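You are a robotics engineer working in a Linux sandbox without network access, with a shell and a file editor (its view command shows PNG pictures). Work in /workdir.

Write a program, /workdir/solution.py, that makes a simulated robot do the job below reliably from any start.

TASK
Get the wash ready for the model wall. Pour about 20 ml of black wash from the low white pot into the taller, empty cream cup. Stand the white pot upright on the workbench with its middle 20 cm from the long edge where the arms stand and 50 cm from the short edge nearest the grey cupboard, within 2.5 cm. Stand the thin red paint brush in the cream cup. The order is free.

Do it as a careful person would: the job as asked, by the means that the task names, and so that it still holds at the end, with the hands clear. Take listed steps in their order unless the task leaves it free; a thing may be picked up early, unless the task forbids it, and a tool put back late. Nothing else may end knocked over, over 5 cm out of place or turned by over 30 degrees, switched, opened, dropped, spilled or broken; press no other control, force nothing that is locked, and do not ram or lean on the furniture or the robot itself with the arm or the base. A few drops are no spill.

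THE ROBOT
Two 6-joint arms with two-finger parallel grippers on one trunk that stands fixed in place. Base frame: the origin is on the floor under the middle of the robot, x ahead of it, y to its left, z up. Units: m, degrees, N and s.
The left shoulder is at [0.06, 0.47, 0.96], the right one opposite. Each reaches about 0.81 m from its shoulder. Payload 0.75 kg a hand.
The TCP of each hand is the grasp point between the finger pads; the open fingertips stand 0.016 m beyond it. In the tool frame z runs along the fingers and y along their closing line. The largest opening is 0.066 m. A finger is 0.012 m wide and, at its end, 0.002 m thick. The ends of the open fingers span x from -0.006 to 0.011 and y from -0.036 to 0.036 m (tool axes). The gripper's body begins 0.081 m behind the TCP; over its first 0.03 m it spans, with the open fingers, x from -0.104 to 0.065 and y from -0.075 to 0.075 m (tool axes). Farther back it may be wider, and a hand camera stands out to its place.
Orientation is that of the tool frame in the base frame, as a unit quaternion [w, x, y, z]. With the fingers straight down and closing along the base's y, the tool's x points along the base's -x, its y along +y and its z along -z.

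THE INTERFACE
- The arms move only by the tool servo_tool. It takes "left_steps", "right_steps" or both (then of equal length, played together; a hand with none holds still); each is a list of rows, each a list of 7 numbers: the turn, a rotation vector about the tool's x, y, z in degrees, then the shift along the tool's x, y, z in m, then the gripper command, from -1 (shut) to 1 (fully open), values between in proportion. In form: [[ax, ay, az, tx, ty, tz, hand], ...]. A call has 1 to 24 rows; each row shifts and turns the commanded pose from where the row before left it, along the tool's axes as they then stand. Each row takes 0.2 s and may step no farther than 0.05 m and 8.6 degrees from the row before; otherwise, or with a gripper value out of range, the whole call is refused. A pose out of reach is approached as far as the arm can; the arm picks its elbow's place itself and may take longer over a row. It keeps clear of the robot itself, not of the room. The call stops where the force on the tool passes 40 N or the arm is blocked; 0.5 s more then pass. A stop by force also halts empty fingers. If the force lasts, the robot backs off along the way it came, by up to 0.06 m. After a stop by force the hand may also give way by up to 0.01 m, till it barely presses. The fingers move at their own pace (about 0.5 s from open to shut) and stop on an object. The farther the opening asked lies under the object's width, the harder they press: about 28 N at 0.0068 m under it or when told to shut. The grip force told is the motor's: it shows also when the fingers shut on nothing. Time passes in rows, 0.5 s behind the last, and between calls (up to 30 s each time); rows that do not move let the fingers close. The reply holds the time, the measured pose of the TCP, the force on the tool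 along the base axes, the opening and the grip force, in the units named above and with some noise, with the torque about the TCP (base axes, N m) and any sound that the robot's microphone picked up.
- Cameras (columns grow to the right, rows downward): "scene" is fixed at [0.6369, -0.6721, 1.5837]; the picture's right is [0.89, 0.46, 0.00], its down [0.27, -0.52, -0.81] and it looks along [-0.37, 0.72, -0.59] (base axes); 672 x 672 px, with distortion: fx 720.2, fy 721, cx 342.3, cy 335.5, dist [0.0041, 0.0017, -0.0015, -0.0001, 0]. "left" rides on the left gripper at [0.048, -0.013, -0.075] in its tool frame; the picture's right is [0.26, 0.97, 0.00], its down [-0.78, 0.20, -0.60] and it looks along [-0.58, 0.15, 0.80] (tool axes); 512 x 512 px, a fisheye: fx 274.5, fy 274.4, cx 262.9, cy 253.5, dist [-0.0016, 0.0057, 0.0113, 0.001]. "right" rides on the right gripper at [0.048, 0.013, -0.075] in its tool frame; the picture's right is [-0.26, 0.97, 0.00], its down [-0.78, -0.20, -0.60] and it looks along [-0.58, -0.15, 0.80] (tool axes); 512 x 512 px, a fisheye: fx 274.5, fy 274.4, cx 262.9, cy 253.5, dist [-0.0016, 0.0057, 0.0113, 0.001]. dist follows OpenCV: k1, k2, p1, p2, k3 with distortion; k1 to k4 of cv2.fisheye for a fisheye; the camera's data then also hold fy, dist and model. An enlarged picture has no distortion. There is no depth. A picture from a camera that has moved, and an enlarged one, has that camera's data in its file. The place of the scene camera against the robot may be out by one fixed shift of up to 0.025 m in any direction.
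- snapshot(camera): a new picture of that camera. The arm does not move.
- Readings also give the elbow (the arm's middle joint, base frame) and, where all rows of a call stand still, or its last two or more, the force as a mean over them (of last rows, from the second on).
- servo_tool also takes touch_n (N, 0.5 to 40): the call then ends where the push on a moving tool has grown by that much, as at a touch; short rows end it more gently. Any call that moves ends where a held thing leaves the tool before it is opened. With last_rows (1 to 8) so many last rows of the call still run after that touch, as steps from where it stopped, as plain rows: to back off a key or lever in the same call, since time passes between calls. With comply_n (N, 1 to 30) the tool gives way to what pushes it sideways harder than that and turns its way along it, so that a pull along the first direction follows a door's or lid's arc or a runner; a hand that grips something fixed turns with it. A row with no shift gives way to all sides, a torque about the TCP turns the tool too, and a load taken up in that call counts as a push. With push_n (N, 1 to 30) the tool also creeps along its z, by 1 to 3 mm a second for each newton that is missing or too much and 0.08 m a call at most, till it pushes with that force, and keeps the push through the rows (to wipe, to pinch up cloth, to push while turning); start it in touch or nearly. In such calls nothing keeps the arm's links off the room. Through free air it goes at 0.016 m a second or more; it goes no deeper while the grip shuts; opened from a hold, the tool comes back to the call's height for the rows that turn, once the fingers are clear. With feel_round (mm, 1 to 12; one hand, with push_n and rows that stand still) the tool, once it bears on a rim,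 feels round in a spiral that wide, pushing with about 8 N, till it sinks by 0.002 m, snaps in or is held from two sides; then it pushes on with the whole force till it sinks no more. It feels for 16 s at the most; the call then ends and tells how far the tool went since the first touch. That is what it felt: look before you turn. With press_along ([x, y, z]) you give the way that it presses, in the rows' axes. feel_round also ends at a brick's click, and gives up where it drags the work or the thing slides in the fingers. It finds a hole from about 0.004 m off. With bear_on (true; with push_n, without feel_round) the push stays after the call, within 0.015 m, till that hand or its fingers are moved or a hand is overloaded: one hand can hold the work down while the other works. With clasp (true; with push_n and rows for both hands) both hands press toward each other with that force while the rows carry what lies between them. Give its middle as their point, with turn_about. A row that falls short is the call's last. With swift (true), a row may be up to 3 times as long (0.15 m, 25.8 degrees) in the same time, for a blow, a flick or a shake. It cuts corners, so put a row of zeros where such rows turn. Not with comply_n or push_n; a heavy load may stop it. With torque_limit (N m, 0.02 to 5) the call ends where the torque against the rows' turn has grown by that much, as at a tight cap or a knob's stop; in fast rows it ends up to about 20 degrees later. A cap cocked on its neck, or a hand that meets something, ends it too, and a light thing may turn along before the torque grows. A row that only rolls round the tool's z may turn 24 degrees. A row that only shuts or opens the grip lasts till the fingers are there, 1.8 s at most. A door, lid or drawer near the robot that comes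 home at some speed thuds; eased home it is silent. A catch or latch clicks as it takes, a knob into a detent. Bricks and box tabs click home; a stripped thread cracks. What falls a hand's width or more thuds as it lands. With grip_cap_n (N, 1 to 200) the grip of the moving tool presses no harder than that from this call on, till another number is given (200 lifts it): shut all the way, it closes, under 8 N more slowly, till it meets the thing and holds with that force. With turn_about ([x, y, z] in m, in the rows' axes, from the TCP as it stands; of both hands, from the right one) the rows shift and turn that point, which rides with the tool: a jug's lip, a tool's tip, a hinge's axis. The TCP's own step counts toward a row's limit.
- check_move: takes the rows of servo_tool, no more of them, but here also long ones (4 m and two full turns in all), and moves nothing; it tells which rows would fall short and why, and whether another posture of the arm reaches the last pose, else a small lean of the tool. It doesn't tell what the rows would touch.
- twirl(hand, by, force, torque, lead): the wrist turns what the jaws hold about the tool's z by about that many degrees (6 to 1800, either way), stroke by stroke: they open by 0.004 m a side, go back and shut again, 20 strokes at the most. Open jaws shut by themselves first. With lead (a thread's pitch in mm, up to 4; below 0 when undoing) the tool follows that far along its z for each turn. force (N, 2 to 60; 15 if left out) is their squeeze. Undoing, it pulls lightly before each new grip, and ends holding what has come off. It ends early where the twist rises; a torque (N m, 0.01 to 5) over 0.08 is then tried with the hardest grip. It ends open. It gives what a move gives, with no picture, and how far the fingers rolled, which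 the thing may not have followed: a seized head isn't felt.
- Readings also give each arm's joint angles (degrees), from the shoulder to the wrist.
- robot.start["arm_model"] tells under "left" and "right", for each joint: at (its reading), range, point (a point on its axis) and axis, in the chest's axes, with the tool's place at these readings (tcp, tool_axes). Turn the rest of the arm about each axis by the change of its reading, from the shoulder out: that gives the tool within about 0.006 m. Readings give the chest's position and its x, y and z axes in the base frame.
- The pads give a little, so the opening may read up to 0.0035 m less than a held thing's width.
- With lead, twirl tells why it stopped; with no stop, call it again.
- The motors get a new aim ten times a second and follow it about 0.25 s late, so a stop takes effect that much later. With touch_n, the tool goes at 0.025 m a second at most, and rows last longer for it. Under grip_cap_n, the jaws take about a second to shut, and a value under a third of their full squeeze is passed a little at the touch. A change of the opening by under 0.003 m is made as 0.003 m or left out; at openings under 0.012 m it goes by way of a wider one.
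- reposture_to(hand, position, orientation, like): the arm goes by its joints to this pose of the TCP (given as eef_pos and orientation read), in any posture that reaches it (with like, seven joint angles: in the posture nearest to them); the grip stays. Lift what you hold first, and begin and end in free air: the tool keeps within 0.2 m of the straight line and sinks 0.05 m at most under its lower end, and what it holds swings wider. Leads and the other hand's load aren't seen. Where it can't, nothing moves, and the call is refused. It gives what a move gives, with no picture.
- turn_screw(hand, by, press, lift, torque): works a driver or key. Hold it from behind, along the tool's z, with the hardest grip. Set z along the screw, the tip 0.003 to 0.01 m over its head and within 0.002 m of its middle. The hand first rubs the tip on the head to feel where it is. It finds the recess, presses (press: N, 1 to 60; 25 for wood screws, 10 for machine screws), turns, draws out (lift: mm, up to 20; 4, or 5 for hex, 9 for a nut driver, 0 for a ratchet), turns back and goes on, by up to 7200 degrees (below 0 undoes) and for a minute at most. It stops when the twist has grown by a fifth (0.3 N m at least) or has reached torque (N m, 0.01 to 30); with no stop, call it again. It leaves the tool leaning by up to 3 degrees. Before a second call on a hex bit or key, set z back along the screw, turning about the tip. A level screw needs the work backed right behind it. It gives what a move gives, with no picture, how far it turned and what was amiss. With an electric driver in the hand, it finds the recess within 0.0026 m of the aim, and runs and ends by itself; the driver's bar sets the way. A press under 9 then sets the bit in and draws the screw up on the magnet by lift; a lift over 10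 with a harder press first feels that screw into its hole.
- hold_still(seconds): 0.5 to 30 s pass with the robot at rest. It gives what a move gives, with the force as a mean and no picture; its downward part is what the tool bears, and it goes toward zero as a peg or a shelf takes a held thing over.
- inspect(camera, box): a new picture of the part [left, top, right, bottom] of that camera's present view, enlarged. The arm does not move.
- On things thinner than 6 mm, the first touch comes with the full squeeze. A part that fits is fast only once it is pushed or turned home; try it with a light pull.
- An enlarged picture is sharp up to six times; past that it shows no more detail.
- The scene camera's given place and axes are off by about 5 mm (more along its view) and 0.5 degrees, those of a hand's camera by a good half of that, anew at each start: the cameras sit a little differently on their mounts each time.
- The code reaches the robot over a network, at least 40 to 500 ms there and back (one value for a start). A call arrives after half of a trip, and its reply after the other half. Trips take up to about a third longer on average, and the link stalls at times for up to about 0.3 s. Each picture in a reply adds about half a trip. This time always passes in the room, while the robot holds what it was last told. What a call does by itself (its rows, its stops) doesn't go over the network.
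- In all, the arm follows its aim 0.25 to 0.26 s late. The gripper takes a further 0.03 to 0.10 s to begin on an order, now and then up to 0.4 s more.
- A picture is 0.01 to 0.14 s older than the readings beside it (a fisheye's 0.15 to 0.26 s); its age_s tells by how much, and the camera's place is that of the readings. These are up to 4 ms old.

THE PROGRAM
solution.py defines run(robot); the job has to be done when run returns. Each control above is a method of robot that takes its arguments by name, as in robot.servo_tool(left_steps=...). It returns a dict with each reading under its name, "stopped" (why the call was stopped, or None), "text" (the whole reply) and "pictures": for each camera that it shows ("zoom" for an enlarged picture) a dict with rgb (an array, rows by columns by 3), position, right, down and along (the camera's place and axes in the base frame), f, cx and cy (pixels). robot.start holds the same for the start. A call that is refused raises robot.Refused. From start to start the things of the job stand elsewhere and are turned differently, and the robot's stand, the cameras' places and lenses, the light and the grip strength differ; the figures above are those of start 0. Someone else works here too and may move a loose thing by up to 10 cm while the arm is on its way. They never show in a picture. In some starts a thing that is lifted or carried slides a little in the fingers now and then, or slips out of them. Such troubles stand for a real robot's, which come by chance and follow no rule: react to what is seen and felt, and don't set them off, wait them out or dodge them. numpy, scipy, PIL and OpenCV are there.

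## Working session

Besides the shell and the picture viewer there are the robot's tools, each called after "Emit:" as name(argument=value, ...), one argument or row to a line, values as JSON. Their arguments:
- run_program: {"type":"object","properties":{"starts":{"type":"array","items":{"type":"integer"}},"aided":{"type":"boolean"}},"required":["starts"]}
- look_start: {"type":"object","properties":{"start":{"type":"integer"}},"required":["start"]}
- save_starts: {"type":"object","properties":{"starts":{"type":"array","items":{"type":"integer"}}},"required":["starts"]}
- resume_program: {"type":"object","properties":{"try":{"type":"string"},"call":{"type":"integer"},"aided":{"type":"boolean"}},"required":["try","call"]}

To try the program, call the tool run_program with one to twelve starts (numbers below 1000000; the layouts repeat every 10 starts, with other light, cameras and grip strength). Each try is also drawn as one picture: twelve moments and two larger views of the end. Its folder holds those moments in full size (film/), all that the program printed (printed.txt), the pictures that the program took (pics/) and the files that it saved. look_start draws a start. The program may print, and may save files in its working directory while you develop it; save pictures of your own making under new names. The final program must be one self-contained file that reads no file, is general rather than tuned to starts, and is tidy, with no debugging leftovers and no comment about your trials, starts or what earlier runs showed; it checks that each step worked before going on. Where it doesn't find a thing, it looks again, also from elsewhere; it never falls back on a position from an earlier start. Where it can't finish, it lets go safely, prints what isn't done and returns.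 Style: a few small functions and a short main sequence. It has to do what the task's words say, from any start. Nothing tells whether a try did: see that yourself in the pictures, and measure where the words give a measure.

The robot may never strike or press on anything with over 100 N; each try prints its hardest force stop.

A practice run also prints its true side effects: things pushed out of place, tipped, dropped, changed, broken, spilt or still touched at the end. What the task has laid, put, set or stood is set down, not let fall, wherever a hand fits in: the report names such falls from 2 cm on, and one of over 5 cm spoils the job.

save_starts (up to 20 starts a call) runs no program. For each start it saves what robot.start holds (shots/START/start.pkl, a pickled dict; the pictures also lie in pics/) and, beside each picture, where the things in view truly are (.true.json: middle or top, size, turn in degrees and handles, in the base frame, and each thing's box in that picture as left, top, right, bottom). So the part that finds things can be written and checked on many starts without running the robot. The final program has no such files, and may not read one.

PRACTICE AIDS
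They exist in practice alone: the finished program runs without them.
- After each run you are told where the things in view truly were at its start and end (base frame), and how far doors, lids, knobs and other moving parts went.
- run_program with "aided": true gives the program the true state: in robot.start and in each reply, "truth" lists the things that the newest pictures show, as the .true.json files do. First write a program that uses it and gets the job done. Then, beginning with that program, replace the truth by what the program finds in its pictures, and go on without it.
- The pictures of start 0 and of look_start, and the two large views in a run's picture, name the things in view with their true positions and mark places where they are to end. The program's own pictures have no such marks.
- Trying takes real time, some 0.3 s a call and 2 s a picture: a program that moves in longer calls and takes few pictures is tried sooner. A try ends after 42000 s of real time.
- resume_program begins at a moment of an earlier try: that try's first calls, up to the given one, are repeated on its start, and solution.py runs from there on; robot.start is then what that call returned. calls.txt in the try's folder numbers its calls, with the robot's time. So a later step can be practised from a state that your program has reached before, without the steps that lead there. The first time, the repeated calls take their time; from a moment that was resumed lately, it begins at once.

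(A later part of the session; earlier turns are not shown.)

```bash
cd /workdir && cat src/a_core.py && cat dev/trace.py
```

```text
"""Pour 20 ml of wash into the cream cup, stand the white pot on its spot, stand the red brush in the cup."""
from collections import namedtuple
from itertools import product

import cv2
import numpy as np
from scipy.linalg import block_diag
from scipy.optimize import brentq, least_squares
from scipy.spatial.transform import Rotation

BENCH_Z = 0.86
UP = np.array([0.0, 0.0, 1.0])


class Trouble(Exception):
    """A step did not work."""


# ---------------------------------------------------------------- geometry

def unit(v):
    return v / np.linalg.norm(v, axis=-1, keepdims=True)


def turn(vector):
    return cv2.Rodrigues(np.array(vector, float))[0]


def pose(position, rotation=np.eye(3)):
    return np.block([[rotation, np.reshape(position, (3, 1))], [np.zeros(3), 1.0]])


def gap(start, end):
    """Shift and turn, in base axes, that lead from one pose to another."""
    return np.r_[end[:3, 3] - start[:3, 3], Rotation.from_matrix(end[:3, :3] @ start[:3, :3].T).as_rotvec()]


def nudged(start, step):
    """A pose shifted by step[:3] and turned by step[3:], in base axes."""
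    return pose(start[:3, 3] + step[:3], turn(step[3:]) @ start[:3, :3])


def shifted(start, shift):
    return pose(start[:3, 3] + shift, start[:3, :3])


def placed(frame, points):
    return np.asarray(points) @ frame[:3, :3].T + frame[:3, 3]


def leaning(heading, tilt):
    """Axes whose z leans from upright by `tilt` toward `heading` (degrees)."""
    return Rotation.from_euler("ZY", [heading, tilt], degrees=True).as_matrix()


def pointing(heading, pitch=0.0):
    """Tool axes with the fingers raised from straight down by `pitch` toward `heading`."""
    return leaning(heading, 180.0 - pitch)


def heading_of(vector):
    return np.degrees(np.arctan2(vector[1], vector[0]))


def toward(heading):
    return leaning(heading, 0.0)[:, 0]


def plane_grid(middle, reach, step, z):
    """Points of a level square, rows along x and columns along y."""
    ticks = np.arange(-reach, reach, step)
    return np.stack(np.meshgrid(middle[0] + ticks, middle[1] + ticks, [z], indexing="ij"), -1)[:, :, 0]


# ---------------------------------------------------------------- arms

class Arm:
    """Moves one arm along checked joint paths, allowing for joint friction and for its reading errors."""

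    JOINTS = [0, 1, 3, 4, 5, 6]
    # Degrees by which the command has to lead each joint when it runs down, and when it runs up.
    LEAD = np.array([[-0.35, -1.7, -1.1, -0.3, -0.45, -0.3], [0.35, 0.0, 0.45, 0.3, 0.35, 0.3]])
    # Likely sizes of the reading errors: turn and shift by joint, shift of the arm, shift and turn of the camera.
    DOUBT = np.r_[1.0, 1.0, 1.0, 3.0, 3.0, 3.0, 0.5, 0.5, 0.5, 1.3, 1.3, 0.1, [0.003] * 3, [0.0035] * 3, [0.005] * 3]

    def __init__(self, robot, side):
        self.robot, self.side = robot, side
        model = robot.start["arm_model"][side]
        self.rest, self.limits, points, axes = (
            np.array(model[key], float)[self.JOINTS] for key in ("at", "range", "point", "axis"))
        chest = pose(robot.start["chest position"], np.transpose(robot.start["chest axes"]))
        self.points, self.axes = placed(chest, points), unit(axes) @ chest[:3, :3].T
        self.rest_pose = chest @ pose(model["tcp"], Rotation.from_matrix(np.transpose(model["tool_axes"])).as_matrix())
        self.shoulder = self.points[1]
        self.errors = np.zeros(len(self.DOUBT))
        self.lead, self.running = self.LEAD.copy(), np.zeros(6)
        self.jaws = 1.0
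        self.command = self.read(robot.start)

    def read(self, reply):
        self.joints = np.array(reply[self.side + "_joint angles"], float)[self.JOINTS]
        self.width = reply[self.side + "_width"]
        rotation = Rotation.from_quat(np.roll(reply[self.side + "_orientation"], -1))
        return pose(reply[self.side + "_eef_pos"], rotation.as_matrix())

    def chain(self, joints):
        """The tool's pose as the motors tell it, and its change for a degree of each joint."""
        rotation, origin, points, axes = np.eye(3), np.zeros(3), [], []
        for point, axis, angle in zip(self.points, self.axes, np.radians(joints - self.rest)):
            points.append(rotation @ point + origin)
            axes.append(rotation @ axis)
            rotation = rotation @ turn(axis * angle)
            origin = points[-1] - rotation @ point
        tool = pose(origin, rotation) @ self.rest_pose
        return tool, np.radians(np.c_[np.cross(axes, tool[:3, 3] - points), axes].T)

    def true_chain(self, joints):
        tool, rates = self.chain(joints)
        error = np.r_[rates[:3] @ self.errors[6:12] + self.errors[12:15], rates[3:] @ self.errors[:6]]
        return nudged(tool, error), rates

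    @property
    def tool(self):
        return self.true_chain(self.joints)[0]

    def camera_rates(self, position):
        """How each reading error shifts and turns the hand's camera in the present posture."""
        tool, rates = self.chain(self.joints)
        swing = np.cross(rates[3:].T, position - tool[:3, 3]).T
        return np.block([[swing, rates[:3], np.eye(3), tool[:3, :3], np.zeros((3, 3))],
                         [rates[3:], np.zeros((3, 12)), tool[:3, :3]]])

    def solve(self, goal, joints):
        """Joint angles near the given ones for a pose; None if out of reach or close to a singular posture."""
        low, high = self.limits.T + [[3.0], [-3.0]]
        low[2], low[4] = 13.0, 12.0
        for _ in range(30):
            tool, rates = self.true_chain(joints)
            step = np.linalg.lstsq(rates, gap(tool, goal), rcond=None)[0]
            if np.abs(step).max() < 0.02:
                return joints
            joints = np.clip(joints + step / max(1.0, np.abs(step).max() / 25), low, high)
        return None

    def plan(self, goals, speed=1.0, joints=None):
        """Joint angles, row by row, along straight lines through the goals; None if the arm can't follow."""
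        path = [self.joints if joints is None else joints]
        for goal in goals:
            start = self.true_chain(path[-1])[0]
            way = gap(start, goal)
            rows = int(max(np.linalg.norm(way[:3]) / 0.03, np.linalg.norm(way[3:]) / 0.1) / speed) + 1
            for row in range(1, rows + 1):
                path.append(self.solve(nudged(start, way * row / rows), path[-1]))
                if path[-1] is None or np.abs(path[-1] - path[-2]).max() > 30:
                    return None
        return path[1:]

    def follow(self, path, **options):
        """Run a joint path; False if the robot stopped it."""
        rows, before = [], self.joints
        for joints in path:
            self.running = np.clip(self.running + (joints - before) / 0.1, -1, 1)
            lead = self.lead[0] + (self.lead[1] - self.lead[0]) * (self.running + 1) / 2
            way = gap(self.command, self.chain(joints + lead)[0])
            parts = int(max(np.linalg.norm(way[:3]) / 0.048, np.linalg.norm(way[3:]) / 0.145)) + 1
            for _ in range(parts):
                shift, twist = way.reshape(2, 3) @ self.command[:3, :3] / parts
                rows.append([*np.degrees(twist).tolist(), *shift.tolist(), self.jaws])
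                self.command = nudged(self.command, way / parts)
            before = joints
        return all(self.send(rows[first:first + 24], **options) for first in range(0, len(rows), 24))

    def send(self, rows, **options):
        reply = self.robot.servo_tool(**{self.side + "_steps": rows}, **options)
        reached = self.read(reply)
        if reply["stopped"]:
            self.command, self.running = reached, np.zeros(6)
        return not reply["stopped"]

    def travel(self, path, exact=False):
        """Run a joint path through free air and see that the arm got there."""
        for _ in range(4 if exact else 1):
            if not self.follow(path):
                raise Trouble(f"the {self.side} arm was stopped on its way")
            miss = gap(self.tool, self.true_chain(path[-1])[0])
            if np.linalg.norm(miss[:3]) > 0.025 or np.linalg.norm(miss[3:]) > 0.1:
                self.command = self.chain(self.joints)[0]
                raise Trouble(f"the {self.side} arm fell short of its aim")
            moved = np.array([self.running == -1, self.running == 1])
            self.lead = np.clip(self.lead + moved * (path[-1] - self.joints), self.LEAD - 1.5, self.LEAD + 1.5)
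            if np.linalg.norm(miss[:3]) < 0.002 and np.linalg.norm(miss[3:]) < 0.009:
                break
            path = path[-1:]

    def move(self, *goals, speed=1.0, exact=False):
        path = self.plan(goals, speed)
        if path is None:
            raise Trouble(f"the {self.side} arm can't reach {goals[-1][:3, 3].round(2)}")
        self.travel(path, exact)

    def posture(self, goal):
        """Joint angles for a pose, whatever the present ones are."""
        reach = heading_of(goal[:3, 3] - self.shoulder) * self.axes[0, 2]
        found = (self.solve(goal, np.array([reach, 20, 70, 0, 80, roll], float)) for roll in (0, 120, -120))
        return next((joints for joints in found if joints is not None), None)

    def swing(self, goal):
        """Go by the joints to a pose high over the bench."""
        end = self.posture(goal)
        if end is None:
            raise Trouble(f"the {self.side} arm can't reach {goal[:3, 3].round(2)}")
        rows = int((np.abs(end - self.joints) / [4, 4, 4, 7, 7, 7]).max()) + 2
        self.travel(list(np.linspace(self.joints, end, rows)[1:]))

    def set_jaws(self, opening):
        self.jaws = float(np.clip(opening / 0.033 - 1, -1, 1))
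        self.send([[0.0] * 6 + [self.jaws]] * 4)


# ---------------------------------------------------------------- cameras

class View:
    """A picture with its camera; `rates` tells how the reading errors displace that camera."""

    def __init__(self, data, camera, rates, errors):
        self.rgb, self.camera, self.rates = data["rgb"], camera, rates
        self.focal, self.centre = np.array([data["f"], data.get("fy", data["f"])]), np.array([data["cx"], data["cy"]])
        self.dist, self.fisheye = data.get("dist", np.zeros(5)), data.get("model") == "fisheye"
        self.told = pose(data["position"], np.transpose([data["right"], data["down"], data["along"]]))
        self.correct(rates @ errors)

    def correct(self, error):
        self.error, self.pose = error, nudged(self.told, error)
        self.position = self.pose[:3, 3]

    def project(self, points):
        x, y, z = np.moveaxis((points - self.position) @ self.pose[:3, :3], -1, 0)
        k = self.dist
        if self.fisheye:
            radius = np.hypot(x, y) + 1e-12
            angle = np.arctan2(radius, z)
            scale = angle * np.polyval([*k[::-1], 1], angle ** 2) / radius
            return np.stack([x * scale, y * scale], -1) * self.focal + self.centre
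        x, y = np.clip([x, y] / np.maximum(z, 1e-6), -5, 5)
        r2 = x * x + y * y
        scale = np.polyval([k[4], k[1], k[0], 1], np.minimum(r2, 1.5)) + 2 * k[2] * y + 2 * k[3] * x
        return np.stack([x * scale + k[3] * r2, y * scale + k[2] * r2], -1) * self.focal + self.centre

    def sees(self, points):
        pixels = self.project(points)
        inside = ((pixels > 3) & (pixels < len(self.rgb) - 4)).all(-1)
        return inside & (np.linalg.norm((pixels - self.centre) / self.focal, axis=-1) < (1.1 if self.fisheye else 4))

    def colours(self, points):
        """The picture's colours at a grid of points in the room."""
        return sample(self.rgb, self.project(points))


def sample(image, pixels):
    return cv2.remap(image, pixels.astype(np.float32), None, cv2.INTER_LINEAR, borderMode=cv2.BORDER_REPLICATE)


class Eyes:
    """Takes pictures, and learns the errors of arms and cameras by matching the bench top's marks between them."""

    MARK_Z = BENCH_Z + 0.001
    DOUBT = np.r_[Arm.DOUBT, Arm.DOUBT, [0.015] * 3, [0.006] * 3]

    def __init__(self, robot, left, right):
        self.robot, self.arms = robot, {"left": left, "right": right}
        self.errors = np.zeros(len(self.DOUBT))
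        self.views, self.marks, self.links = [], [], []

    def view(self, data, camera):
        blocks = [arm.camera_rates(data["position"]) * (side == camera) for side, arm in self.arms.items()]
        return View(data, camera, np.hstack([*blocks, np.eye(6) * (camera == "scene")]), self.errors)

    def look(self, camera):
        return self.view(self.robot.snapshot(camera=camera)["pictures"][camera], camera)

    def zoom(self, view, points):
        """An enlarged new picture of these points, from a camera that has not moved since `view`."""
        pixels = view.project(points)
        middle, half = (pixels.max(0) + pixels.min(0)) / 2, np.ptp(pixels, axis=0).max() * 0.6 + 6
        box = np.clip([*(middle - half), *(middle + half)], 0, len(view.rgb) - 1).astype(int).tolist()
        return self.view(self.robot.inspect(camera=view.camera, box=box)["pictures"]["zoom"], view.camera)

    def learn(self, view):
        self.views.append(view)
        self.marks.append(self.find_marks(view))
        for other in range(len(self.views) - 1):
            self.link(other, len(self.views) - 1)
        self.adjust()
        return view

    def find_marks(self, view):
        """Rays (camera axes) and descriptors of the marks in the picture laid flat on the bench."""
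        middle, reach = ((0.55, 0.0), 0.55) if view.camera == "scene" else (view.position + 0.12 * view.pose[:3, 2], 0.3)
        grid = plane_grid(middle, reach, 0.001, self.MARK_Z)
        shade = np.log(view.colours(grid).mean(-1) + 8)
        flat = np.clip(128 + 220 * (shade - cv2.GaussianBlur(shade, (0, 0), 12)), 0, 255).astype(np.uint8)
        spots, descriptors = cv2.SIFT_create(5000).detectAndCompute(flat, view.sees(grid).astype(np.uint8))
        points = grid[0, 0] + 0.001 * np.reshape([(spot.pt[1], spot.pt[0], 0) for spot in spots], (-1, 3))
        return (points - view.position) @ view.pose[:3, :3], descriptors

    def hits(self, index, rays):
        """Where rays meet the bench top, and how that moves with the camera's shift and turn."""
        view = self.views[index]
        rays = rays @ view.pose[:3, :3].T
        rays = rays * (self.MARK_Z - view.position[2]) / rays[:, 2:]
        slide = np.eye(3)[:2] - (rays[:, :2] / rays[:, 2:])[:, :, None] * UP
        return (view.position + rays)[:, :2], np.concatenate([slide, np.cross(rays[:, None], slide)], -1)

    def link(self, i, j):
        (rays_i, looks_i), (rays_j, looks_j) = self.marks[i], self.marks[j]
        if min(len(rays_i), len(rays_j)) < 20 or np.linalg.norm(self.views[i].position - self.views[j].position) < 0.06:
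            return
        pairs = np.array([(best.trainIdx, best.queryIdx) for best, other in cv2.BFMatcher().knnMatch(looks_j, looks_i, 2)
                          if best.distance < 0.8 * other.distance], int).reshape(-1, 2)
        rays_i, rays_j = rays_i[pairs[:, 0]], rays_j[pairs[:, 1]]
        at_i, at_j = self.hits(i, rays_i)[0], self.hits(j, rays_j)[0]
        leeway = 0.025 if self.views[i].camera == self.views[j].camera else 0.09
        near = np.flatnonzero(np.linalg.norm(at_i - at_j, axis=1) < leeway)
        if len(near) >= 15:
            near = near[cv2.findHomography(at_i[near], at_j[near], cv2.RANSAC, 0.0015)[1].ravel() > 0]
        if len(near) >= 15:
            near = near[::len(near) // 50 + 1]
            self.links.append((i, j, rays_i[near], rays_j[near]))

    def adjust(self):
        """Shift and turn all cameras, within their likely errors, till the matched marks coincide."""
        rates = np.vstack([view.rates for view in self.views])
        play = np.tile([0.0012] * 3 + [0.005] * 3, len(self.views))
        prior = np.linalg.inv(rates * self.DOUBT ** 2 @ rates.T + np.diag(play ** 2))
        for slack in (0.03, 0.01, 0.003, 0.002, 0.002):
            state = np.concatenate([view.error for view in self.views])
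            matrix, slope = prior.copy(), prior @ state
            for i, j, rays_i, rays_j in self.links:
                (at_i, rates_i), (at_j, rates_j) = self.hits(i, rays_i), self.hits(j, rays_j)
                miss, both = (at_i - at_j).ravel(), np.concatenate([rates_i, -rates_j], -1).reshape(-1, 12)
                weighted = both.T / (1 + (miss / slack) ** 2) / 0.003 ** 2
                slots = np.r_[6 * i:6 * i + 6, 6 * j:6 * j + 6]
                matrix[np.ix_(slots, slots)] += weighted @ both
                slope[slots] += weighted @ miss
            state -= np.linalg.solve(matrix, slope)
            for view, error in zip(self.views, state.reshape(-1, 6)):
                view.correct(error)
        self.errors = self.DOUBT ** 2 * (rates.T @ prior @ state)
        self.arms["left"].errors, self.arms["right"].errors = self.errors[:-6].reshape(2, -1)



# ---- development harness (not part of the solution)
import pickle, time as _time, traceback
_OUT = open("notes.txt", "w")
def note(*a):
    with np.printoptions(suppress=True, precision=4, linewidth=200):
        print(*a, file=_OUT, flush=True)
class _Rec:
    def __init__(s, robot):
        s.r, s.start, s.Refused, s.log, s.clock = robot, robot.start, robot.Refused, [("start", {}, robot.start)], 0
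    def __getattr__(s, name):
        def call(**kw):
            r = getattr(s.r, name)(**kw); s.log.append((name, kw, r))
            s.clock = r.get("clock", s.clock)
            if r.get("stopped"): note("STOP", len(s.log) - 1, r["stopped"])
            extra = [k for k in r if k not in s.start and "allow a turn" not in k and name == "servo_tool"]
            if extra: note("EXTRA", len(s.log) - 1, {k: r[k] for k in extra})
            return r
        return call
_follow = Arm.follow
def _f(self, path, **o):
    ok = _follow(self, path, **o)
    m = gap(self.true_chain(path[-1])[0], self.tool)
    note(" mv", len(self.robot.log) - 1, self.side, self.robot.clock, self.tool[:3, 3].round(3), "err", (m[:3] * 1000).round(1), np.degrees(m[3:]).round(1), "q", self.joints.round(0), "dq", (self.joints - path[-1]).round(1), "w", self.width)
    return ok
Arm.follow = _f
_run = run
def run(robot):
    rec = _Rec(robot)
    try:
        _run(rec)
    except Exception:
        note(traceback.format_exc()); raise
    finally:
        pickle.dump(rec.log, open("log.pkl", "wb"))
```

```bash
cd /workdir && cat dev/exp_survey.py && ls runs/010_start4 runs/010_start4/pics && cat runs/010_start4/notes.txt | cut -c1-200 && cat runs/010_start12/notes.txt | cut -c1-200
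```

```text
SURVEY = [(0.45, 0.20, 1.08, 0, 0), (0.45, 0.20, 1.06, -100, 0), (0.52, 0.16, 1.06, -30, 35), (0.45, 0.20, 1.06, 90, 0),
          (0.42, 0.35, 1.14, 0, 0), (0.42, 0.50, 1.15, 0, 0), (0.40, 0.63, 1.15, 0, 0), (0.34, 0.74, 1.15, 0, 0), (0.33, 0.56, 1.15, 0, 0)]
def run(robot):
    left, right = Arm(robot, "left"), Arm(robot, "right")
    eyes = Eyes(robot, left, right)
    for camera in ("scene", "left", "right"):
        eyes.learn(eyes.view(robot.start["pictures"][camera], camera))
    for x, y, z, h, p in [(0.42, -0.22, 1.08, 0, 0), (0.42, -0.22, 1.06, 90, 0), (0.48, -0.18, 1.06, 20, 40), (0.40, -0.22, 1.06, -90, 0)]:
        right.swing(pose([x, y, z], pointing(h, p))); eyes.learn(eyes.look("right"))
    right.swing(pose([0.25, -0.42, 1.13], pointing(0)))
    for x, y, z, h, p in SURVEY:
        left.swing(pose([x, y, z], pointing(h, p))); eyes.learn(eyes.look("left"))
    note("links", [(i, j, len(a)) for i, j, a, b in eyes.links])
    note("left", left.errors); note("right", right.errors); note("scene", eyes.errors[-6:])
    T = robot.start['truth']; T = {t['name']: t for t in (T if isinstance(T, list) else T['things'])}
    pot, cup, b = (np.array(T[n]['centre']) for n in ('wash pot', 'mixing cup', 'red paint brush'))
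    cube = np.array(list(product((-.03, .03), repeat=3)))
    s = eyes.look("scene"); eyes.zoom(s, pot + cube)
    h = heading_of(pot - left.shoulder)
    left.swing(pose(pot - 0.03 * toward(h) + 0.12 * UP, pointing(h, 35)))
    v = eyes.learn(eyes.look("left")); eyes.zoom(v, pot + cube * .8)
    h = heading_of(cup - left.shoulder)
    left.swing(pose(cup - 0.15 * toward(h) + 0.19 * UP, pointing(h, 35)))
    v = eyes.learn(eyes.look("left"))
    g = pose([b[0], b[1] - .022, .863 + .016], pointing(-89))
    right.swing(shifted(g, .15 * UP)); right.move(shifted(g, .08 * UP + [0, .04, 0])); eyes.learn(eyes.look("right"))
    right.move(shifted(g, .03 * UP), exact=True); right.move(shifted(g, .014 * UP), speed=.2)
    note("touch", right.follow(right.plan([shifted(g, -.012 * UP)], 0.07), touch_n=5), right.tool[2, 3])
    g = right.tool
    right.move(shifted(g, .001 * UP)); right.set_jaws(0); note("width", right.width)
    right.move(shifted(g, .03 * UP), speed=.3); eyes.look("right")
    right.move(shifted(g, .2 * UP + [.08, 0, 0]))
    h = heading_of(cup - right.shoulder) - 22
    def at(lean, z, ahead):
        R = pointing(h, 85) @ turn([0, 0, np.radians(lean)]); side = unit(R[:, 0] * [1, 1, 0])
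        return pose(np.r_[cup[:2], z] + ahead * side - .112 * R[:, 0] - .011 * R[:, 2], R)
    lean = [0, 30, -30][int(round(cup[0] * 1000)) % 3]; note("lean", lean)
    right.swing(at(0, .98, 0)); right.move(at(0, .945, 0), exact=True)
    eyes.look("right"); eyes.look("left"); eyes.look("scene")
    right.move(at(0, .89, 0), speed=.3); right.move(at(lean, .867, .015 * (lean != 0)), speed=.3, exact=True)
    eyes.look("left"); eyes.look("scene")
    right.set_jaws(.012); right.set_jaws(.03)
    eyes.look("left"); eyes.look("scene")
    t = right.tool
    right.move(shifted(t, -.05 * t[:3, 2]), speed=.3); right.move(shifted(t, -.07 * t[:3, 2] + .1 * UP))
    right.swing(pose([0.25, -0.42, 1.13], pointing(0)))
    robot.hold_still(seconds=5)
    eyes.look("left"); r = robot.snapshot(camera="scene"); T = r['truth']
    note([t for t in (T if isinstance(T, list) else T['things']) if t['name'] in ('red paint brush', 'mixing cup')])
runs/010_start4:
calls.txt
film
film.png
log.pkl
notes.txt
pics
printed.txt
solution.py

runs/010_start4/pics:
000_left.json
000_left.png
000_right.json
000_right.png
000_scene.json
000_scene.png
003_right.json
003_right.png
006_right.json
006_right.png
008_right.json
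008_right.png
012_right.json
012_right.png
016_left.json
016_left.png
019_left.json
019_left.png
022_left.json
022_left.png
025_left.json
025_left.png
028_left.json
028_left.png
030_left.json
030_left.png
033_left.json
033_left.png
035_left.json
035_left.png
038_left.json
038_left.png
039_scene.json
039_scene.png
040_zoom.json
040_zoom.png
042_left.json
042_left.png
043_zoom.json
043_zoom.png
046_left.json
046_left.png
051_right.json
051_right.png
061_right.json
061_right.png
071_right.json
071_right.png
073_left.json
073_left.png
074_scene.json
074_scene.png
081_left.json
081_left.png
082_scene.json
082_scene.png
085_left.json
085_left.png
086_scene.json
086_scene.png
 mv 1 right 6.0 [ 0.42  -0.218  1.085] err [-0.4  2.   4.8] [-0.1 -0.9  0.1] q [36. 15. 65. -1. 98. 36.] dq [ 0.5 -0.2 -0.6 -0.6  0.1  0.3] w 0.0659
 mv 3 right 11.1 [ 0.42 -0.22  1.06] err [ 0.3  0.4 -0.3] [-0.   0.1 -0.1] q [ 35.  15.  70.  -1.  94. -54.] dq [ 0.   0.2 -0.2  0.   0.1  0.1] w 0.0659
 mv 5 right 16.0 [ 0.481 -0.181  1.058] err [ 1.1 -1.3 -2.2] [-0.2  0.5  0. ] q [ 39.   6.  92. -18.  45.  27.] dq [-0.3  0.3 -0.2  0.5  0.3 -0.6] w 0.0659
 mv 7 right 21.7 [ 0.399 -0.22   1.061] err [-1.3 -0.2  1.2] [-0.3  0.1 -0.2] q [ 37.  12.  74.  -1.  94. 127.] dq [ 0.2 -0.1 -0.2 -0.2  0.4  0.3] w 0.0659
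 mv 9 right 27.5 [ 0.246 -0.421  1.133] err [-4.1 -0.6  3. ] [ 0.7 -1.1 -0.2] q [ 15. -30. 104.  -1. 105.  16.] dq [-0.2 -1.4  0.3  0.4 -0.2  0. ] w 0.0659
 mv 10 left 30.2 [0.448 0.199 1.089] err [-1.8 -0.5  8.6] [-0.5 -0.7 -0.1] q [ 34.  25.  51.   3. 104.  36.] dq [ 0.2 -0.6 -0.8  0.   0.5  0.1] w 0.0659
 mv 12 left 36.1 [0.452 0.201 1.059] err [ 1.5  0.7 -1.4] [0.1 0.4 0.2] q [ 33.  25.  56.   4.  99. -65.] dq [-0.2  0.5 -0.6  0.1  0.5  0. ] w 0.0659
 mv 14 left 41.7 [0.518 0.159 1.06 ] err [-2.3 -0.8  0.2] [ 0.1  0.1 -0.7] q [34. 16. 76.  1. 53.  6.] dq [ 0.1 -0.2  0.2  0.4  0.1 -0.7] w 0.0659
 mv 16 left 48.0 [0.451 0.199 1.059] err [ 1.3 -1.3 -0.6] [-0.3 -0.1  0.7] q [ 33.  25.  56.   3.  99. 126.] dq [-0.   0.2 -0.2  0.2 -0.2  0.7] w 0.0659
 mv 18 left 54.2 [0.418 0.355 1.143] err [-1.8  4.7  3.1] [ 0.3 -0.1  0.3] q [ 16.   6.  67.   3. 107.  18.] dq [-0.5 -0.5  0.  -0.3  0.4 -0.2] w 0.0659
 mv 20 left 58.3 [0.421 0.497 1.146] err [ 1.3 -2.8 -3.8] [-0.6  0.2 -0.6] q [ -6.   3.  69.   4. 107.  -5.] dq [ 0.2  0.1  0.6  0.6 -0.5 -0.2] w 0.0659
 mv 22 left 62.8 [0.399 0.63  1.146] err [-1.4 -0.4 -4.3] [-0.8  0.4 -0. ] q [-27.   6.  65.   4. 109. -25.] dq [-0.3 -0.1  1.   0.5 -0.2 -0.2] w 0.0659
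 mv 24 left 67.2 [0.34  0.742 1.148] err [-0.4  2.  -1.7] [-0.6  0.3  0.3] q [-46.  10.  60.   3. 110. -43.] dq [-0.4  0.6 -0.5  0.2  0.5 -0. ] w 0.0659
 mv 26 left 71.8 [0.33  0.567 1.154] err [-0.2  6.8  4.2] [ 0.8 -1.   0.3] q [-21. -12.  85.   2. 106. -19.] dq [-1.  -0.2 -0.6 -0.4 -0.4 -0.8] w 0.0659
links [(0, 1, 41), (0, 2, 33), (0, 3, 39), (2, 3, 48), (0, 4, 49), (2, 4, 42), (3, 4, 49), (0, 5, 43), (3, 5, 40), (4, 5, 44), (0, 6, 50), (2, 6, 41), (4, 6, 46), (0, 7, 31), (1, 7, 36), (3, 7, 29), (
left [ 0.3315  0.1164  0.1164 -2.8171  0.1817 -1.5774  0.3736  0.2786 -0.0391 -1.1011  0.3008  0.     -0.0014 -0.0004  0.001  -0.001   0.001  -0.0043 -0.0001 -0.0046  0.0002]
right [ 0.0585  0.0244  0.0244  0.9884  0.5493 -0.2149 -0.1213  0.0462  0.2268  0.8033  0.2693 -0.      0.0018  0.0003 -0.0007 -0.0026  0.0045 -0.0002 -0.      0.0059 -0.0006]
scene [-0.0101  0.002   0.0057  0.0026  0.0036 -0.0014]
 mv 30 left 78.9 [0.62  0.202 1.01 ] err [ -7.9 -10.3   7.2] [-0.5 -0.4 -0.5] q [25. 31. 62.  3. 52.  2.] dq [ 1.2 -1.1  0.8 -0.2 -0.2  0.8] w 0.0659
 mv 33 left 85.7 [0.278 0.276 1.078] err [-1.3  1.6 -2. ] [ 0.1 -0.6 -0.1] q [ 40. -35. 125.   4.  55.  -1.] dq [ 0.2 -0.7  0.9 -0.6 -0.7  0.2] w 0.0659
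 mv 35 right 92.1 [ 0.311 -0.203  1.028] err [ 1.7  1.5 -0.5] [-0.1 -0.6 -0.2] q [ 48.   1.  95.  -2.  84. 137.] dq [ 0.2  0.2 -0.1 -0.5 -0.4  0.5] w 0.0659
 mv 36 right 93.6 [ 0.31  -0.168  0.96 ] err [ 1.  -3.9  0.8] [-0.2 -0.5  0. ] q [ 51.   8.  98.  -2.  72. 140.] dq [-0.2 -0.6  0.6 -0.5 -0.2 -0.1] w 0.0659
 mv 38 right 97.4 [ 0.311 -0.203  0.906] err [ 1.9  1.1 -2.7] [-0.3  0.2  0. ] q [ 47.   8. 110.  -1.  62. 136.] dq [-0.1  0.8 -0.5  0.   0.1 -0.1] w 0.0659
 mv 39 right 98.5 [ 0.31  -0.203  0.909] err [1.5 1.1 0.2] [ 0.2 -0.  -0. ] q [ 47.   8. 110.  -1.  62. 136.] dq [-0.1  0.2 -0.3  0.1 -0.  -0.1] w 0.0659
 mv 40 right 100.1 [ 0.307 -0.206  0.89 ] err [-1.9 -2.5 -2.9] [-0.5  0.6 -0. ] q [ 47.   9. 112.  -1.  59. 136.] dq [-0.1  0.2  0.3  0.1  0.2 -0.1] w 0.0659
STOP 41 stopped in row 10 (right hand): the force on the tool changed by as much as was asked; the commanded pose now lies on the row's line, as far along as the tool got
EXTRA 41 {'stopped in row 10 (right hand)': "the force on the tool changed by as much as was asked; the commanded pose now lies on the row's line, as far along as the tool got"}
 mv 41 right 103.0 [ 0.309 -0.204  0.877] err [ 0.4  0.1 10.1] [-0.1 -0.  -0.4] q [ 47.  11. 113.  -1.  56. 137.] dq [ 0.  -1.  -0.8 -0.1  1.9  0.5] w 0.0655
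touch False 0.8770908470799931
 mv 42 right 104.0 [ 0.309 -0.204  0.879] err [-0.8  0.4  0.9] [ 0.2  0.1 -0.2] q [ 47.  10. 113.  -1.  56. 137.] dq [-0.  -0.2  0.1  0.3  0.   0. ] w 0.0659
EXTRA 43 {'left_mean force': [-1.62, -1.63, -0.43], 'right_mean force': [4.41, 4.45, -3.31]}
width 0.0063
 mv 44 right 108.1 [ 0.308 -0.203  0.907] err [-1.1  0.6 -0. ] [ 0.3 -0.   0.1] q [ 48.   8. 110.  -1.  61. 137.] dq [ 0.1 -0.2  0.2  0.2 -0.3 -0.1] w 0.0063
 mv 46 right 111.0 [ 0.386 -0.202  1.077] err [-3.1  1.6 -0.5] [0.4 0.  0.5] q [ 40.  12.  70.  -1.  97. 129.] dq [ 0.3 -0.5  0.7  0.3 -0.5 -0.2] w 0.0063
lean 30
 mv 48 right 117.9 [0.387 0.176 1.093] err [-3.   2.7 -0. ] [ 0.3 -0.1  0.5] q [ 71.  42.  54. -92.  29.  94.] dq [ 0.2  0.2 -0.2 -0.8 -0.3  0.8] w 0.0063
 mv 49 right 119.2 [0.392 0.171 1.051] err [ 1.9 -2.4 -6.2] [-0.4  0.6 -0.7] q [  71.   43.   59. -100.   31.  104.] dq [-0.1  0.2  0.4  0.7  0.5 -0.2] w 0.0063
 mv 50 right 120.4 [0.391 0.174 1.061] err [0.7 1.1 3.1] [ 0.5 -0.1  0.1] q [  71.   43.   58. -101.   30.  105.] dq [-0.1  0.2 -0.7  0.1 -0.2 -0.1] w 0.0063
 mv 51 right 121.5 [0.391 0.175 1.062] err [0.7 1.3 4.3] [ 0.6 -0.2  0.1] q [  71.   43.   58. -101.   30.  105.] dq [-0.1  0.2 -0.8 -0.1 -0.2  0. ] w 0.0063
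 mv 52 right 122.5 [0.391 0.172 1.055] err [ 1.3 -0.7 -2. ] [ 0.   0.2 -0.3] q [  71.   43.   58. -101.   30.  105.] dq [-0.1  0.2  0.   0.   0.2  0.2] w 0.0063
 mv 56 right 126.5 [0.39  0.175 0.996] err [-0.5  1.5 -6.6] [-0.6  0.3  0.5] q [  71.   47.   62. -113.   32.  119.] dq [-0.   0.5 -0.1  0.  -0.6 -0.2] w 0.0063
 mv 57 right 131.0 [0.415 0.139 0.96 ] err [ 0.2 -0.7 -4.4] [-0.5  0.1 -0.1] q [  67.   46.   73. -129.   34.  166.] dq [ 0.   0.3  0.1  0.3  0.1 -0.4] w 0.0063
 mv 58 right 132.3 [0.416 0.138 0.96 ] err [ 1.7 -1.4 -4.8] [-0.2  0.3 -0.1] q [  67.   46.   73. -129.   34.  167.] dq [-0.2  0.3  0.2 -0.2 -0.   0.5] w 0.0063
 mv 59 right 133.4 [0.417 0.138 0.962] err [ 2.8 -1.3 -2.8] [-0.7 -0.2 -0.4] q [  67.   46.   72. -128.   34.  165.] dq [-0.2  0.3 -0.2  0.6 -0.  -1.1] w 0.0063
 mv 60 right 134.6 [0.416 0.139 0.966] err [ 1.8 -0.7  1.1] [ 0.2 -0.2 -0. ] q [  67.   46.   73. -130.   34.  167.] dq [-0.2 -0.  -0.  -0.5  0.1  0.5] w 0.0063
EXTRA 63 {'left_mean force': [-1.72, -1.58, -0.26], 'right_mean force': [8.97, 21.4, -9.06]}
EXTRA 64 {'left_mean force': [-1.74, -1.65, -0.26], 'right_mean force': [6.97, 15.98, -7.85]}
Traceback (most recent call last):
  File "solution.py", line 432, in run
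    _run(rec)
    ~~~~^^^^^
  File "solution.py", line 396, in run
    right.move(shifted(t, -.05 * t[:3, 2]), speed=.3); right.move(shifted(t, -.07 * t[:3, 2] + .1 * UP))
    ~~~~~~~~~~^^^^^^^^^^^^^^^^^^^^^^^^^^^^^^^^^^^^^^^
  File "solution.py", line 198, in move
    raise Trouble(f"the {self.side} arm can't reach {goals[-1][:3, 3].round(2)}")
<run_path>.Trouble: the right arm can't reach [0.38 0.11 0.97]

 mv 1 right 5.3 [ 0.422 -0.224  1.082] err [ 2.  -3.6  1.9] [ 0.6 -0.2 -0.2] q [35. 15. 66. -1. 97. 32.] dq [-0.7 -0.4  0.2  0.4 -0.3 -0.4] w 0.0661
 mv 3 right 9.6 [ 0.419 -0.222  1.066] err [-1.2 -2.4  5.7] [ 0.3 -0.6 -0.3] q [ 35.  15.  70.  -2.  93. -58.] dq [-0.1 -0.9  0.2 -0.1  0.1  0.2] w 0.0661
 mv 5 right 13.8 [ 0.478 -0.179  1.062] err [-2.4  1.1  1.8] [0.3 0.  0.4] q [ 40.   5.  93. -18.  42.  24.] dq [ 0.1 -0.4  0.2  0.6 -0.1 -0.5] w 0.0661
 mv 7 right 18.5 [ 0.399 -0.216  1.062] err [-0.8  4.3  2.3] [ 0.7 -0.1 -0.1] q [ 37.  12.  73.  -1.  92. 124.] dq [ 0.3  0.1 -0.5  0.5 -0.   0.4] w 0.0661
 mv 9 right 23.7 [ 0.248 -0.425  1.133] err [-2.2 -4.8  2.8] [ 0.2 -1.1 -0.5] q [ 13. -30. 104.  -1. 103.  11.] dq [-1.2 -1.2  0.2 -0.  -0.2 -0.7] w 0.0661
 mv 10 left 29.1 [0.449 0.197 1.08 ] err [-1.3 -2.6 -0.1] [ 0.5 -0.  -0.1] q [ 35.  26.  49.  -0. 105.  35.] dq [ 0.5  0.4 -0.6 -0.4  0.5  0.3] w 0.0661
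 mv 12 left 33.5 [0.451 0.2   1.055] err [ 1.   0.1 -5.2] [0.5 0.2 0.1] q [ 33.  26.  54.   3. 101. -65.] dq [ 0.1  0.3  0.5 -0.3 -0.4  0.1] w 0.0661
 mv 14 left 37.2 [0.522 0.163 1.056] err [ 2.2  3.2 -4. ] [1.3 0.  0.2] q [33. 18. 73.  0. 56.  5.] dq [-0.1  0.5 -0.2 -1.2  0.5  0.2] w 0.0661
 mv 16 left 42.5 [0.451 0.198 1.061] err [ 1.5 -1.9  0.9] [-0.2 -0.2 -0.5] q [ 33.  27.  51.   4. 102. 124.] dq [ 0.1  0.4 -0.9  0.   0.2 -0.4] w 0.0661
 mv 18 left 47.4 [0.418 0.347 1.145] err [-1.5 -2.8  5.3] [-0.4 -1.  -0.1] q [ 17.   7.  64.   4. 108.  18.] dq [ 0.4 -0.6 -0.3  0.1 -0.2  0.4] w 0.0661
 mv 20 left 50.1 [0.42  0.499 1.152] err [-0.5 -1.1  1.9] [-0.2 -0.3 -0.2] q [ -7.   4.  66.   4. 109.  -6.] dq [ 0.1 -0.2 -0.1  0.2  0.1 -0.1] w 0.0661
 mv 22 left 52.8 [0.396 0.629 1.154] err [-3.5 -1.3  4.4] [-0.4 -0.6  0.1] q [-27.   7.  63.   4. 111. -26.] dq [-0.4 -0.8  0.2  0.6  0.2 -0.1] w 0.0661
 mv 24 left 55.3 [0.34  0.739 1.152] err [-0.5 -0.6  2.3] [-0.1 -0.3 -0.2] q [-46.  10.  58.   4. 112. -44.] dq [-0.1 -0.1 -0.3  0.3  0.2 -0.2] w 0.0661
 mv 26 left 57.9 [0.327 0.561 1.152] err [-2.5  1.4  2.3] [ 0.8 -0.7  0.5] q [-20. -12.  85.   3. 107. -19.] dq [-0.1 -0.8  0.4 -0.5 -0.5  0.2] w 0.0661
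links [(0, 2, 34), (0, 3, 40), (2, 3, 40), (0, 4, 40), (2, 4, 48), (3, 4, 48), (0, 5, 42), (3, 5, 47), (4, 5, 44), (0, 6, 44), (2, 6, 34), (3, 6, 48), (4, 6, 47), (5, 6, 43), (0, 7, 47), (2, 7, 19), (
left [ 0.8538  0.0391  0.0391 -3.7848 -0.4901 -0.6588  0.6746  0.1425  0.1793 -1.3773 -0.2162  0.     -0.0035  0.0006 -0.0007 -0.0016  0.0011 -0.0023  0.0017 -0.0048  0.    ]
right [-0.6659  0.5517  0.5517  1.1314  0.984   2.3135 -0.4378 -0.0082  0.1283  1.6106  1.9403 -0.      0.0033 -0.0006  0.0001  0.0014  0.0022 -0.0008 -0.0047  0.0053  0.0002]
scene [ 0.0058 -0.0003  0.0109 -0.0011  0.0034 -0.0006]
 mv 30 left 61.9 [0.614 0.288 0.992] err [ -3.    2.3 -11.2] [0.5 1.9 0.5] q [17. 25. 73.  4. 49.  0.] dq [-0.1  0.7  0.4 -0.2  0.9  0.5] w 0.0661
 mv 33 left 66.5 [0.33  0.259 1.078] err [ 1.1 -4.1 -1.7] [-0.3  0.2 -0.1] q [ 36. -24. 117.   5.  53.  -1.] dq [ 0.4  0.7 -0.2  0.2 -0.5  0.3] w 0.0661
 mv 35 right 72.0 [ 0.359 -0.153  1.028] err [ 0.1 -0.5 -0.9] [ 0.  -0.3  0.2] q [ 48.  14.  77.  -1.  86. 133.] dq [ 0.  -0.2  0.5 -0.2 -0.6 -0.1] w 0.0661
 mv 36 right 73.2 [ 0.358 -0.113  0.961] err [-0.8  0.1  2.3] [-0.  -0.3 -0.1] q [ 51.  22.  78.  -1.  77. 137.] dq [ 0.2 -0.3  0.  -0.2  0.1  0.3] w 0.0661
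 mv 38 right 75.8 [ 0.351 -0.145  0.904] err [-7.7  7.6 -4.8] [-0.4  0.7  0.1] q [ 49.  21.  92.  -1.  66. 134.] dq [ 1.3  0.9 -0.4  0.3  0.3  1. ] w 0.0661
 mv 39 right 76.6 [ 0.36  -0.154  0.908] err [ 1.2 -1.1 -0.7] [-0.4 -0.3  0.6] q [ 47.  20.  92.  -2.  66. 133.] dq [ 0.   0.1 -0.  -0.5 -0.  -0.4] w 0.0661
 mv 40 right 77.4 [ 0.36  -0.154  0.909] err [ 0.6 -0.8 -0.1] [-0.1 -0.3 -0.1] q [ 47.  20.  92.  -1.  65. 133.] dq [ 0.  -0.1  0.2 -0.3 -0.2  0.2] w 0.0661
 mv 41 right 78.6 [ 0.36  -0.152  0.892] err [ 1.   1.5 -1.5] [-0.1  0.2 -0.2] q [ 47.  22.  93.  -1.  63. 133.] dq [ 0.   0.6 -0.6  0.1  0.3  0.1] w 0.0661
STOP 42 stopped in row 9 (right hand): the force on the tool changed by as much as was asked; the commanded pose now lies on the row's line, as far along as the tool got
EXTRA 42 {'stopped in row 9 (right hand)': "the force on the tool changed by as much as was asked; the commanded pose now lies on the row's line, as far along as the tool got"}
 mv 42 right 81.0 [ 0.359 -0.153  0.88 ] err [ 0.3 -0.4 12.9] [-0.1  0.2 -0.3] q [ 47.  22.  95.  -1.  61. 133.] dq [-0.1 -1.1 -1.   0.1  2.3  0.1] w 0.0658
touch False 0.8799188986888253
 mv 43 right 81.8 [ 0.359 -0.154  0.884] err [ 0.1 -0.8  2.8] [-0.6  0.4  0.3] q [ 47.  22.  94.  -1.  63. 133.] dq [ 0.   0.1 -0.7 -0.2  1.3 -0.2] w 0.0661
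EXTRA 44 {'left_mean force': [3.74, -2.85, 4.82], 'right_mean force': [3.53, 4.56, -2.59]}
width 0.0
 mv 45 right 85.4 [ 0.363 -0.149  0.91 ] err [4.1 3.9 0.1] [ 0.3 -0.4  0.6] q [ 47.  21.  91.  -1.  66. 133.] dq [ 0.   0.7 -1.1 -0.1 -0.1 -0.6] w 0.0
 mv 47 right 87.5 [ 0.441 -0.15   1.073] err [ 1.7  3.8 -7. ] [-0.3  0.3  0.7] q [ 41.  33.  39.  -1. 106. 126.] dq [ 0.2  1.1 -0.4 -0.1 -0.2 -0.5] w 0.0
lean 30
 mv 48 right 93.1 [0.445 0.173 1.091] err [-2.4  2.  -1.3] [-0.6  0.4  0.2] q [ 68.  51.  37. -79.  29.  77.] dq [ 0.2  0.3 -0.8  2.1  0.2 -2.4] w 0.0
 mv 49 right 94.0 [0.447 0.172 1.065] err [0.2 1.2 7.3] [-0.5 -1.3  0.5] q [ 67.  52.  43. -92.  28.  90.] dq [-0.1 -0.1 -0.8 -0.  -0.5 -1.6] w 0.0
 mv 50 right 94.9 [0.447 0.172 1.055] err [-0.1  0.6 -2.7] [-0.5  0.3  0.4] q [ 67.  52.  44. -92.  28.  91.] dq [-0.1  0.   0.1  0.7 -0.5 -0.8] w 0.0
 mv 51 right 95.7 [0.447 0.172 1.056] err [-0.   0.7 -1.1] [0.  0.1 0.4] q [ 67.  52.  44. -93.  28.  92.] dq [-0.1  0.   0.1 -0.2 -0.5  0.3] w 0.0
 mv 55 right 98.0 [0.448 0.169 1.007] err [ 0.9 -1.9  5. ] [ 0.1 -0.3 -0.2] q [  67.   54.   49. -106.   30.  108.] dq [-0.1 -0.6  0.4 -0.1  0.1 -0.2] w 0.0
 mv 56 right 102.3 [0.469 0.136 0.956] err [ 0.  -0.5 -8.5] [-0.4  0.3  0.6] q [  64.   53.   62. -127.   31.  160.] dq [-0.2  0.4  0.6 -1.6 -0.3  1.6] w 0.0
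 mv 57 right 103.1 [0.47  0.134 0.96 ] err [ 1.1 -2.5 -4.1] [ 0.3  1.1 -0.1] q [  64.   52.   62. -125.   31.  160.] dq [-0.2 -0.2  0.7  0.1 -0.3  1. ] w 0.0
 mv 58 right 103.9 [0.468 0.135 0.962] err [-0.5 -1.7 -3. ] [-0.2  0.3 -0.1] q [  64.   52.   62. -125.   31.  159.] dq [-0.  -0.2  0.7 -0.1  0.1  0.4] w 0.0
 mv 59 right 104.7 [0.466 0.138 0.967] err [-2.9  2.1  2.3] [ 0.1 -0.   0.3] q [  64.   52.   62. -125.   31.  158.] dq [ 0.3 -0.2 -0.1  0.3 -0.1 -0.3] w 0.0
EXTRA 62 {'left_mean force': [3.47, -2.49, 4.89], 'right_mean force': [-4.37, -8.13, 2.81]}
EXTRA 63 {'left_mean force': [3.44, -3.05, 4.82], 'right_mean force': [-3.72, -6.36, 3.12]}
 mv 66 right 110.2 [0.429 0.108 0.973] err [ 2.5 -0.9  1.1] [-0.1 -0.  -0.3] q [  66.   43.   78. -131.   37.  166.] dq [-0.2 -0.  -0.3  0.4 -0.2 -0.6] w 0.0301
 mv 67 right 111.7 [0.409 0.099 1.078] err [-0.8  2.1  4.2] [-0.3 -0.4  0.3] q [  68.   31.   78. -115.   32.  148.] dq [ 0.1 -0.  -0.7  0.6 -0.3 -1.3] w 0.0301
 mv 68 right 117.1 [ 0.247 -0.424  1.137] err [-3.2 -4.4  6.6] [-0.9 -0.5 -1.4] q [ 15. -30. 103.  -2. 104.  13.] dq [-0.  -0.6 -0.9 -1.   1.3  1.1] w 0.0301
[{'name': 'mixing cup', 'centre': [0.448, 0.172, 0.89], 'size': [0.068, 0.066, 0.06], 'yaw': -75.0, 'tilt': 0, 'foot_top_z': [0.86, 0.92]}, {'name': 'red paint brush', 'centre': [0.37, -0.131, 0.867],
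```

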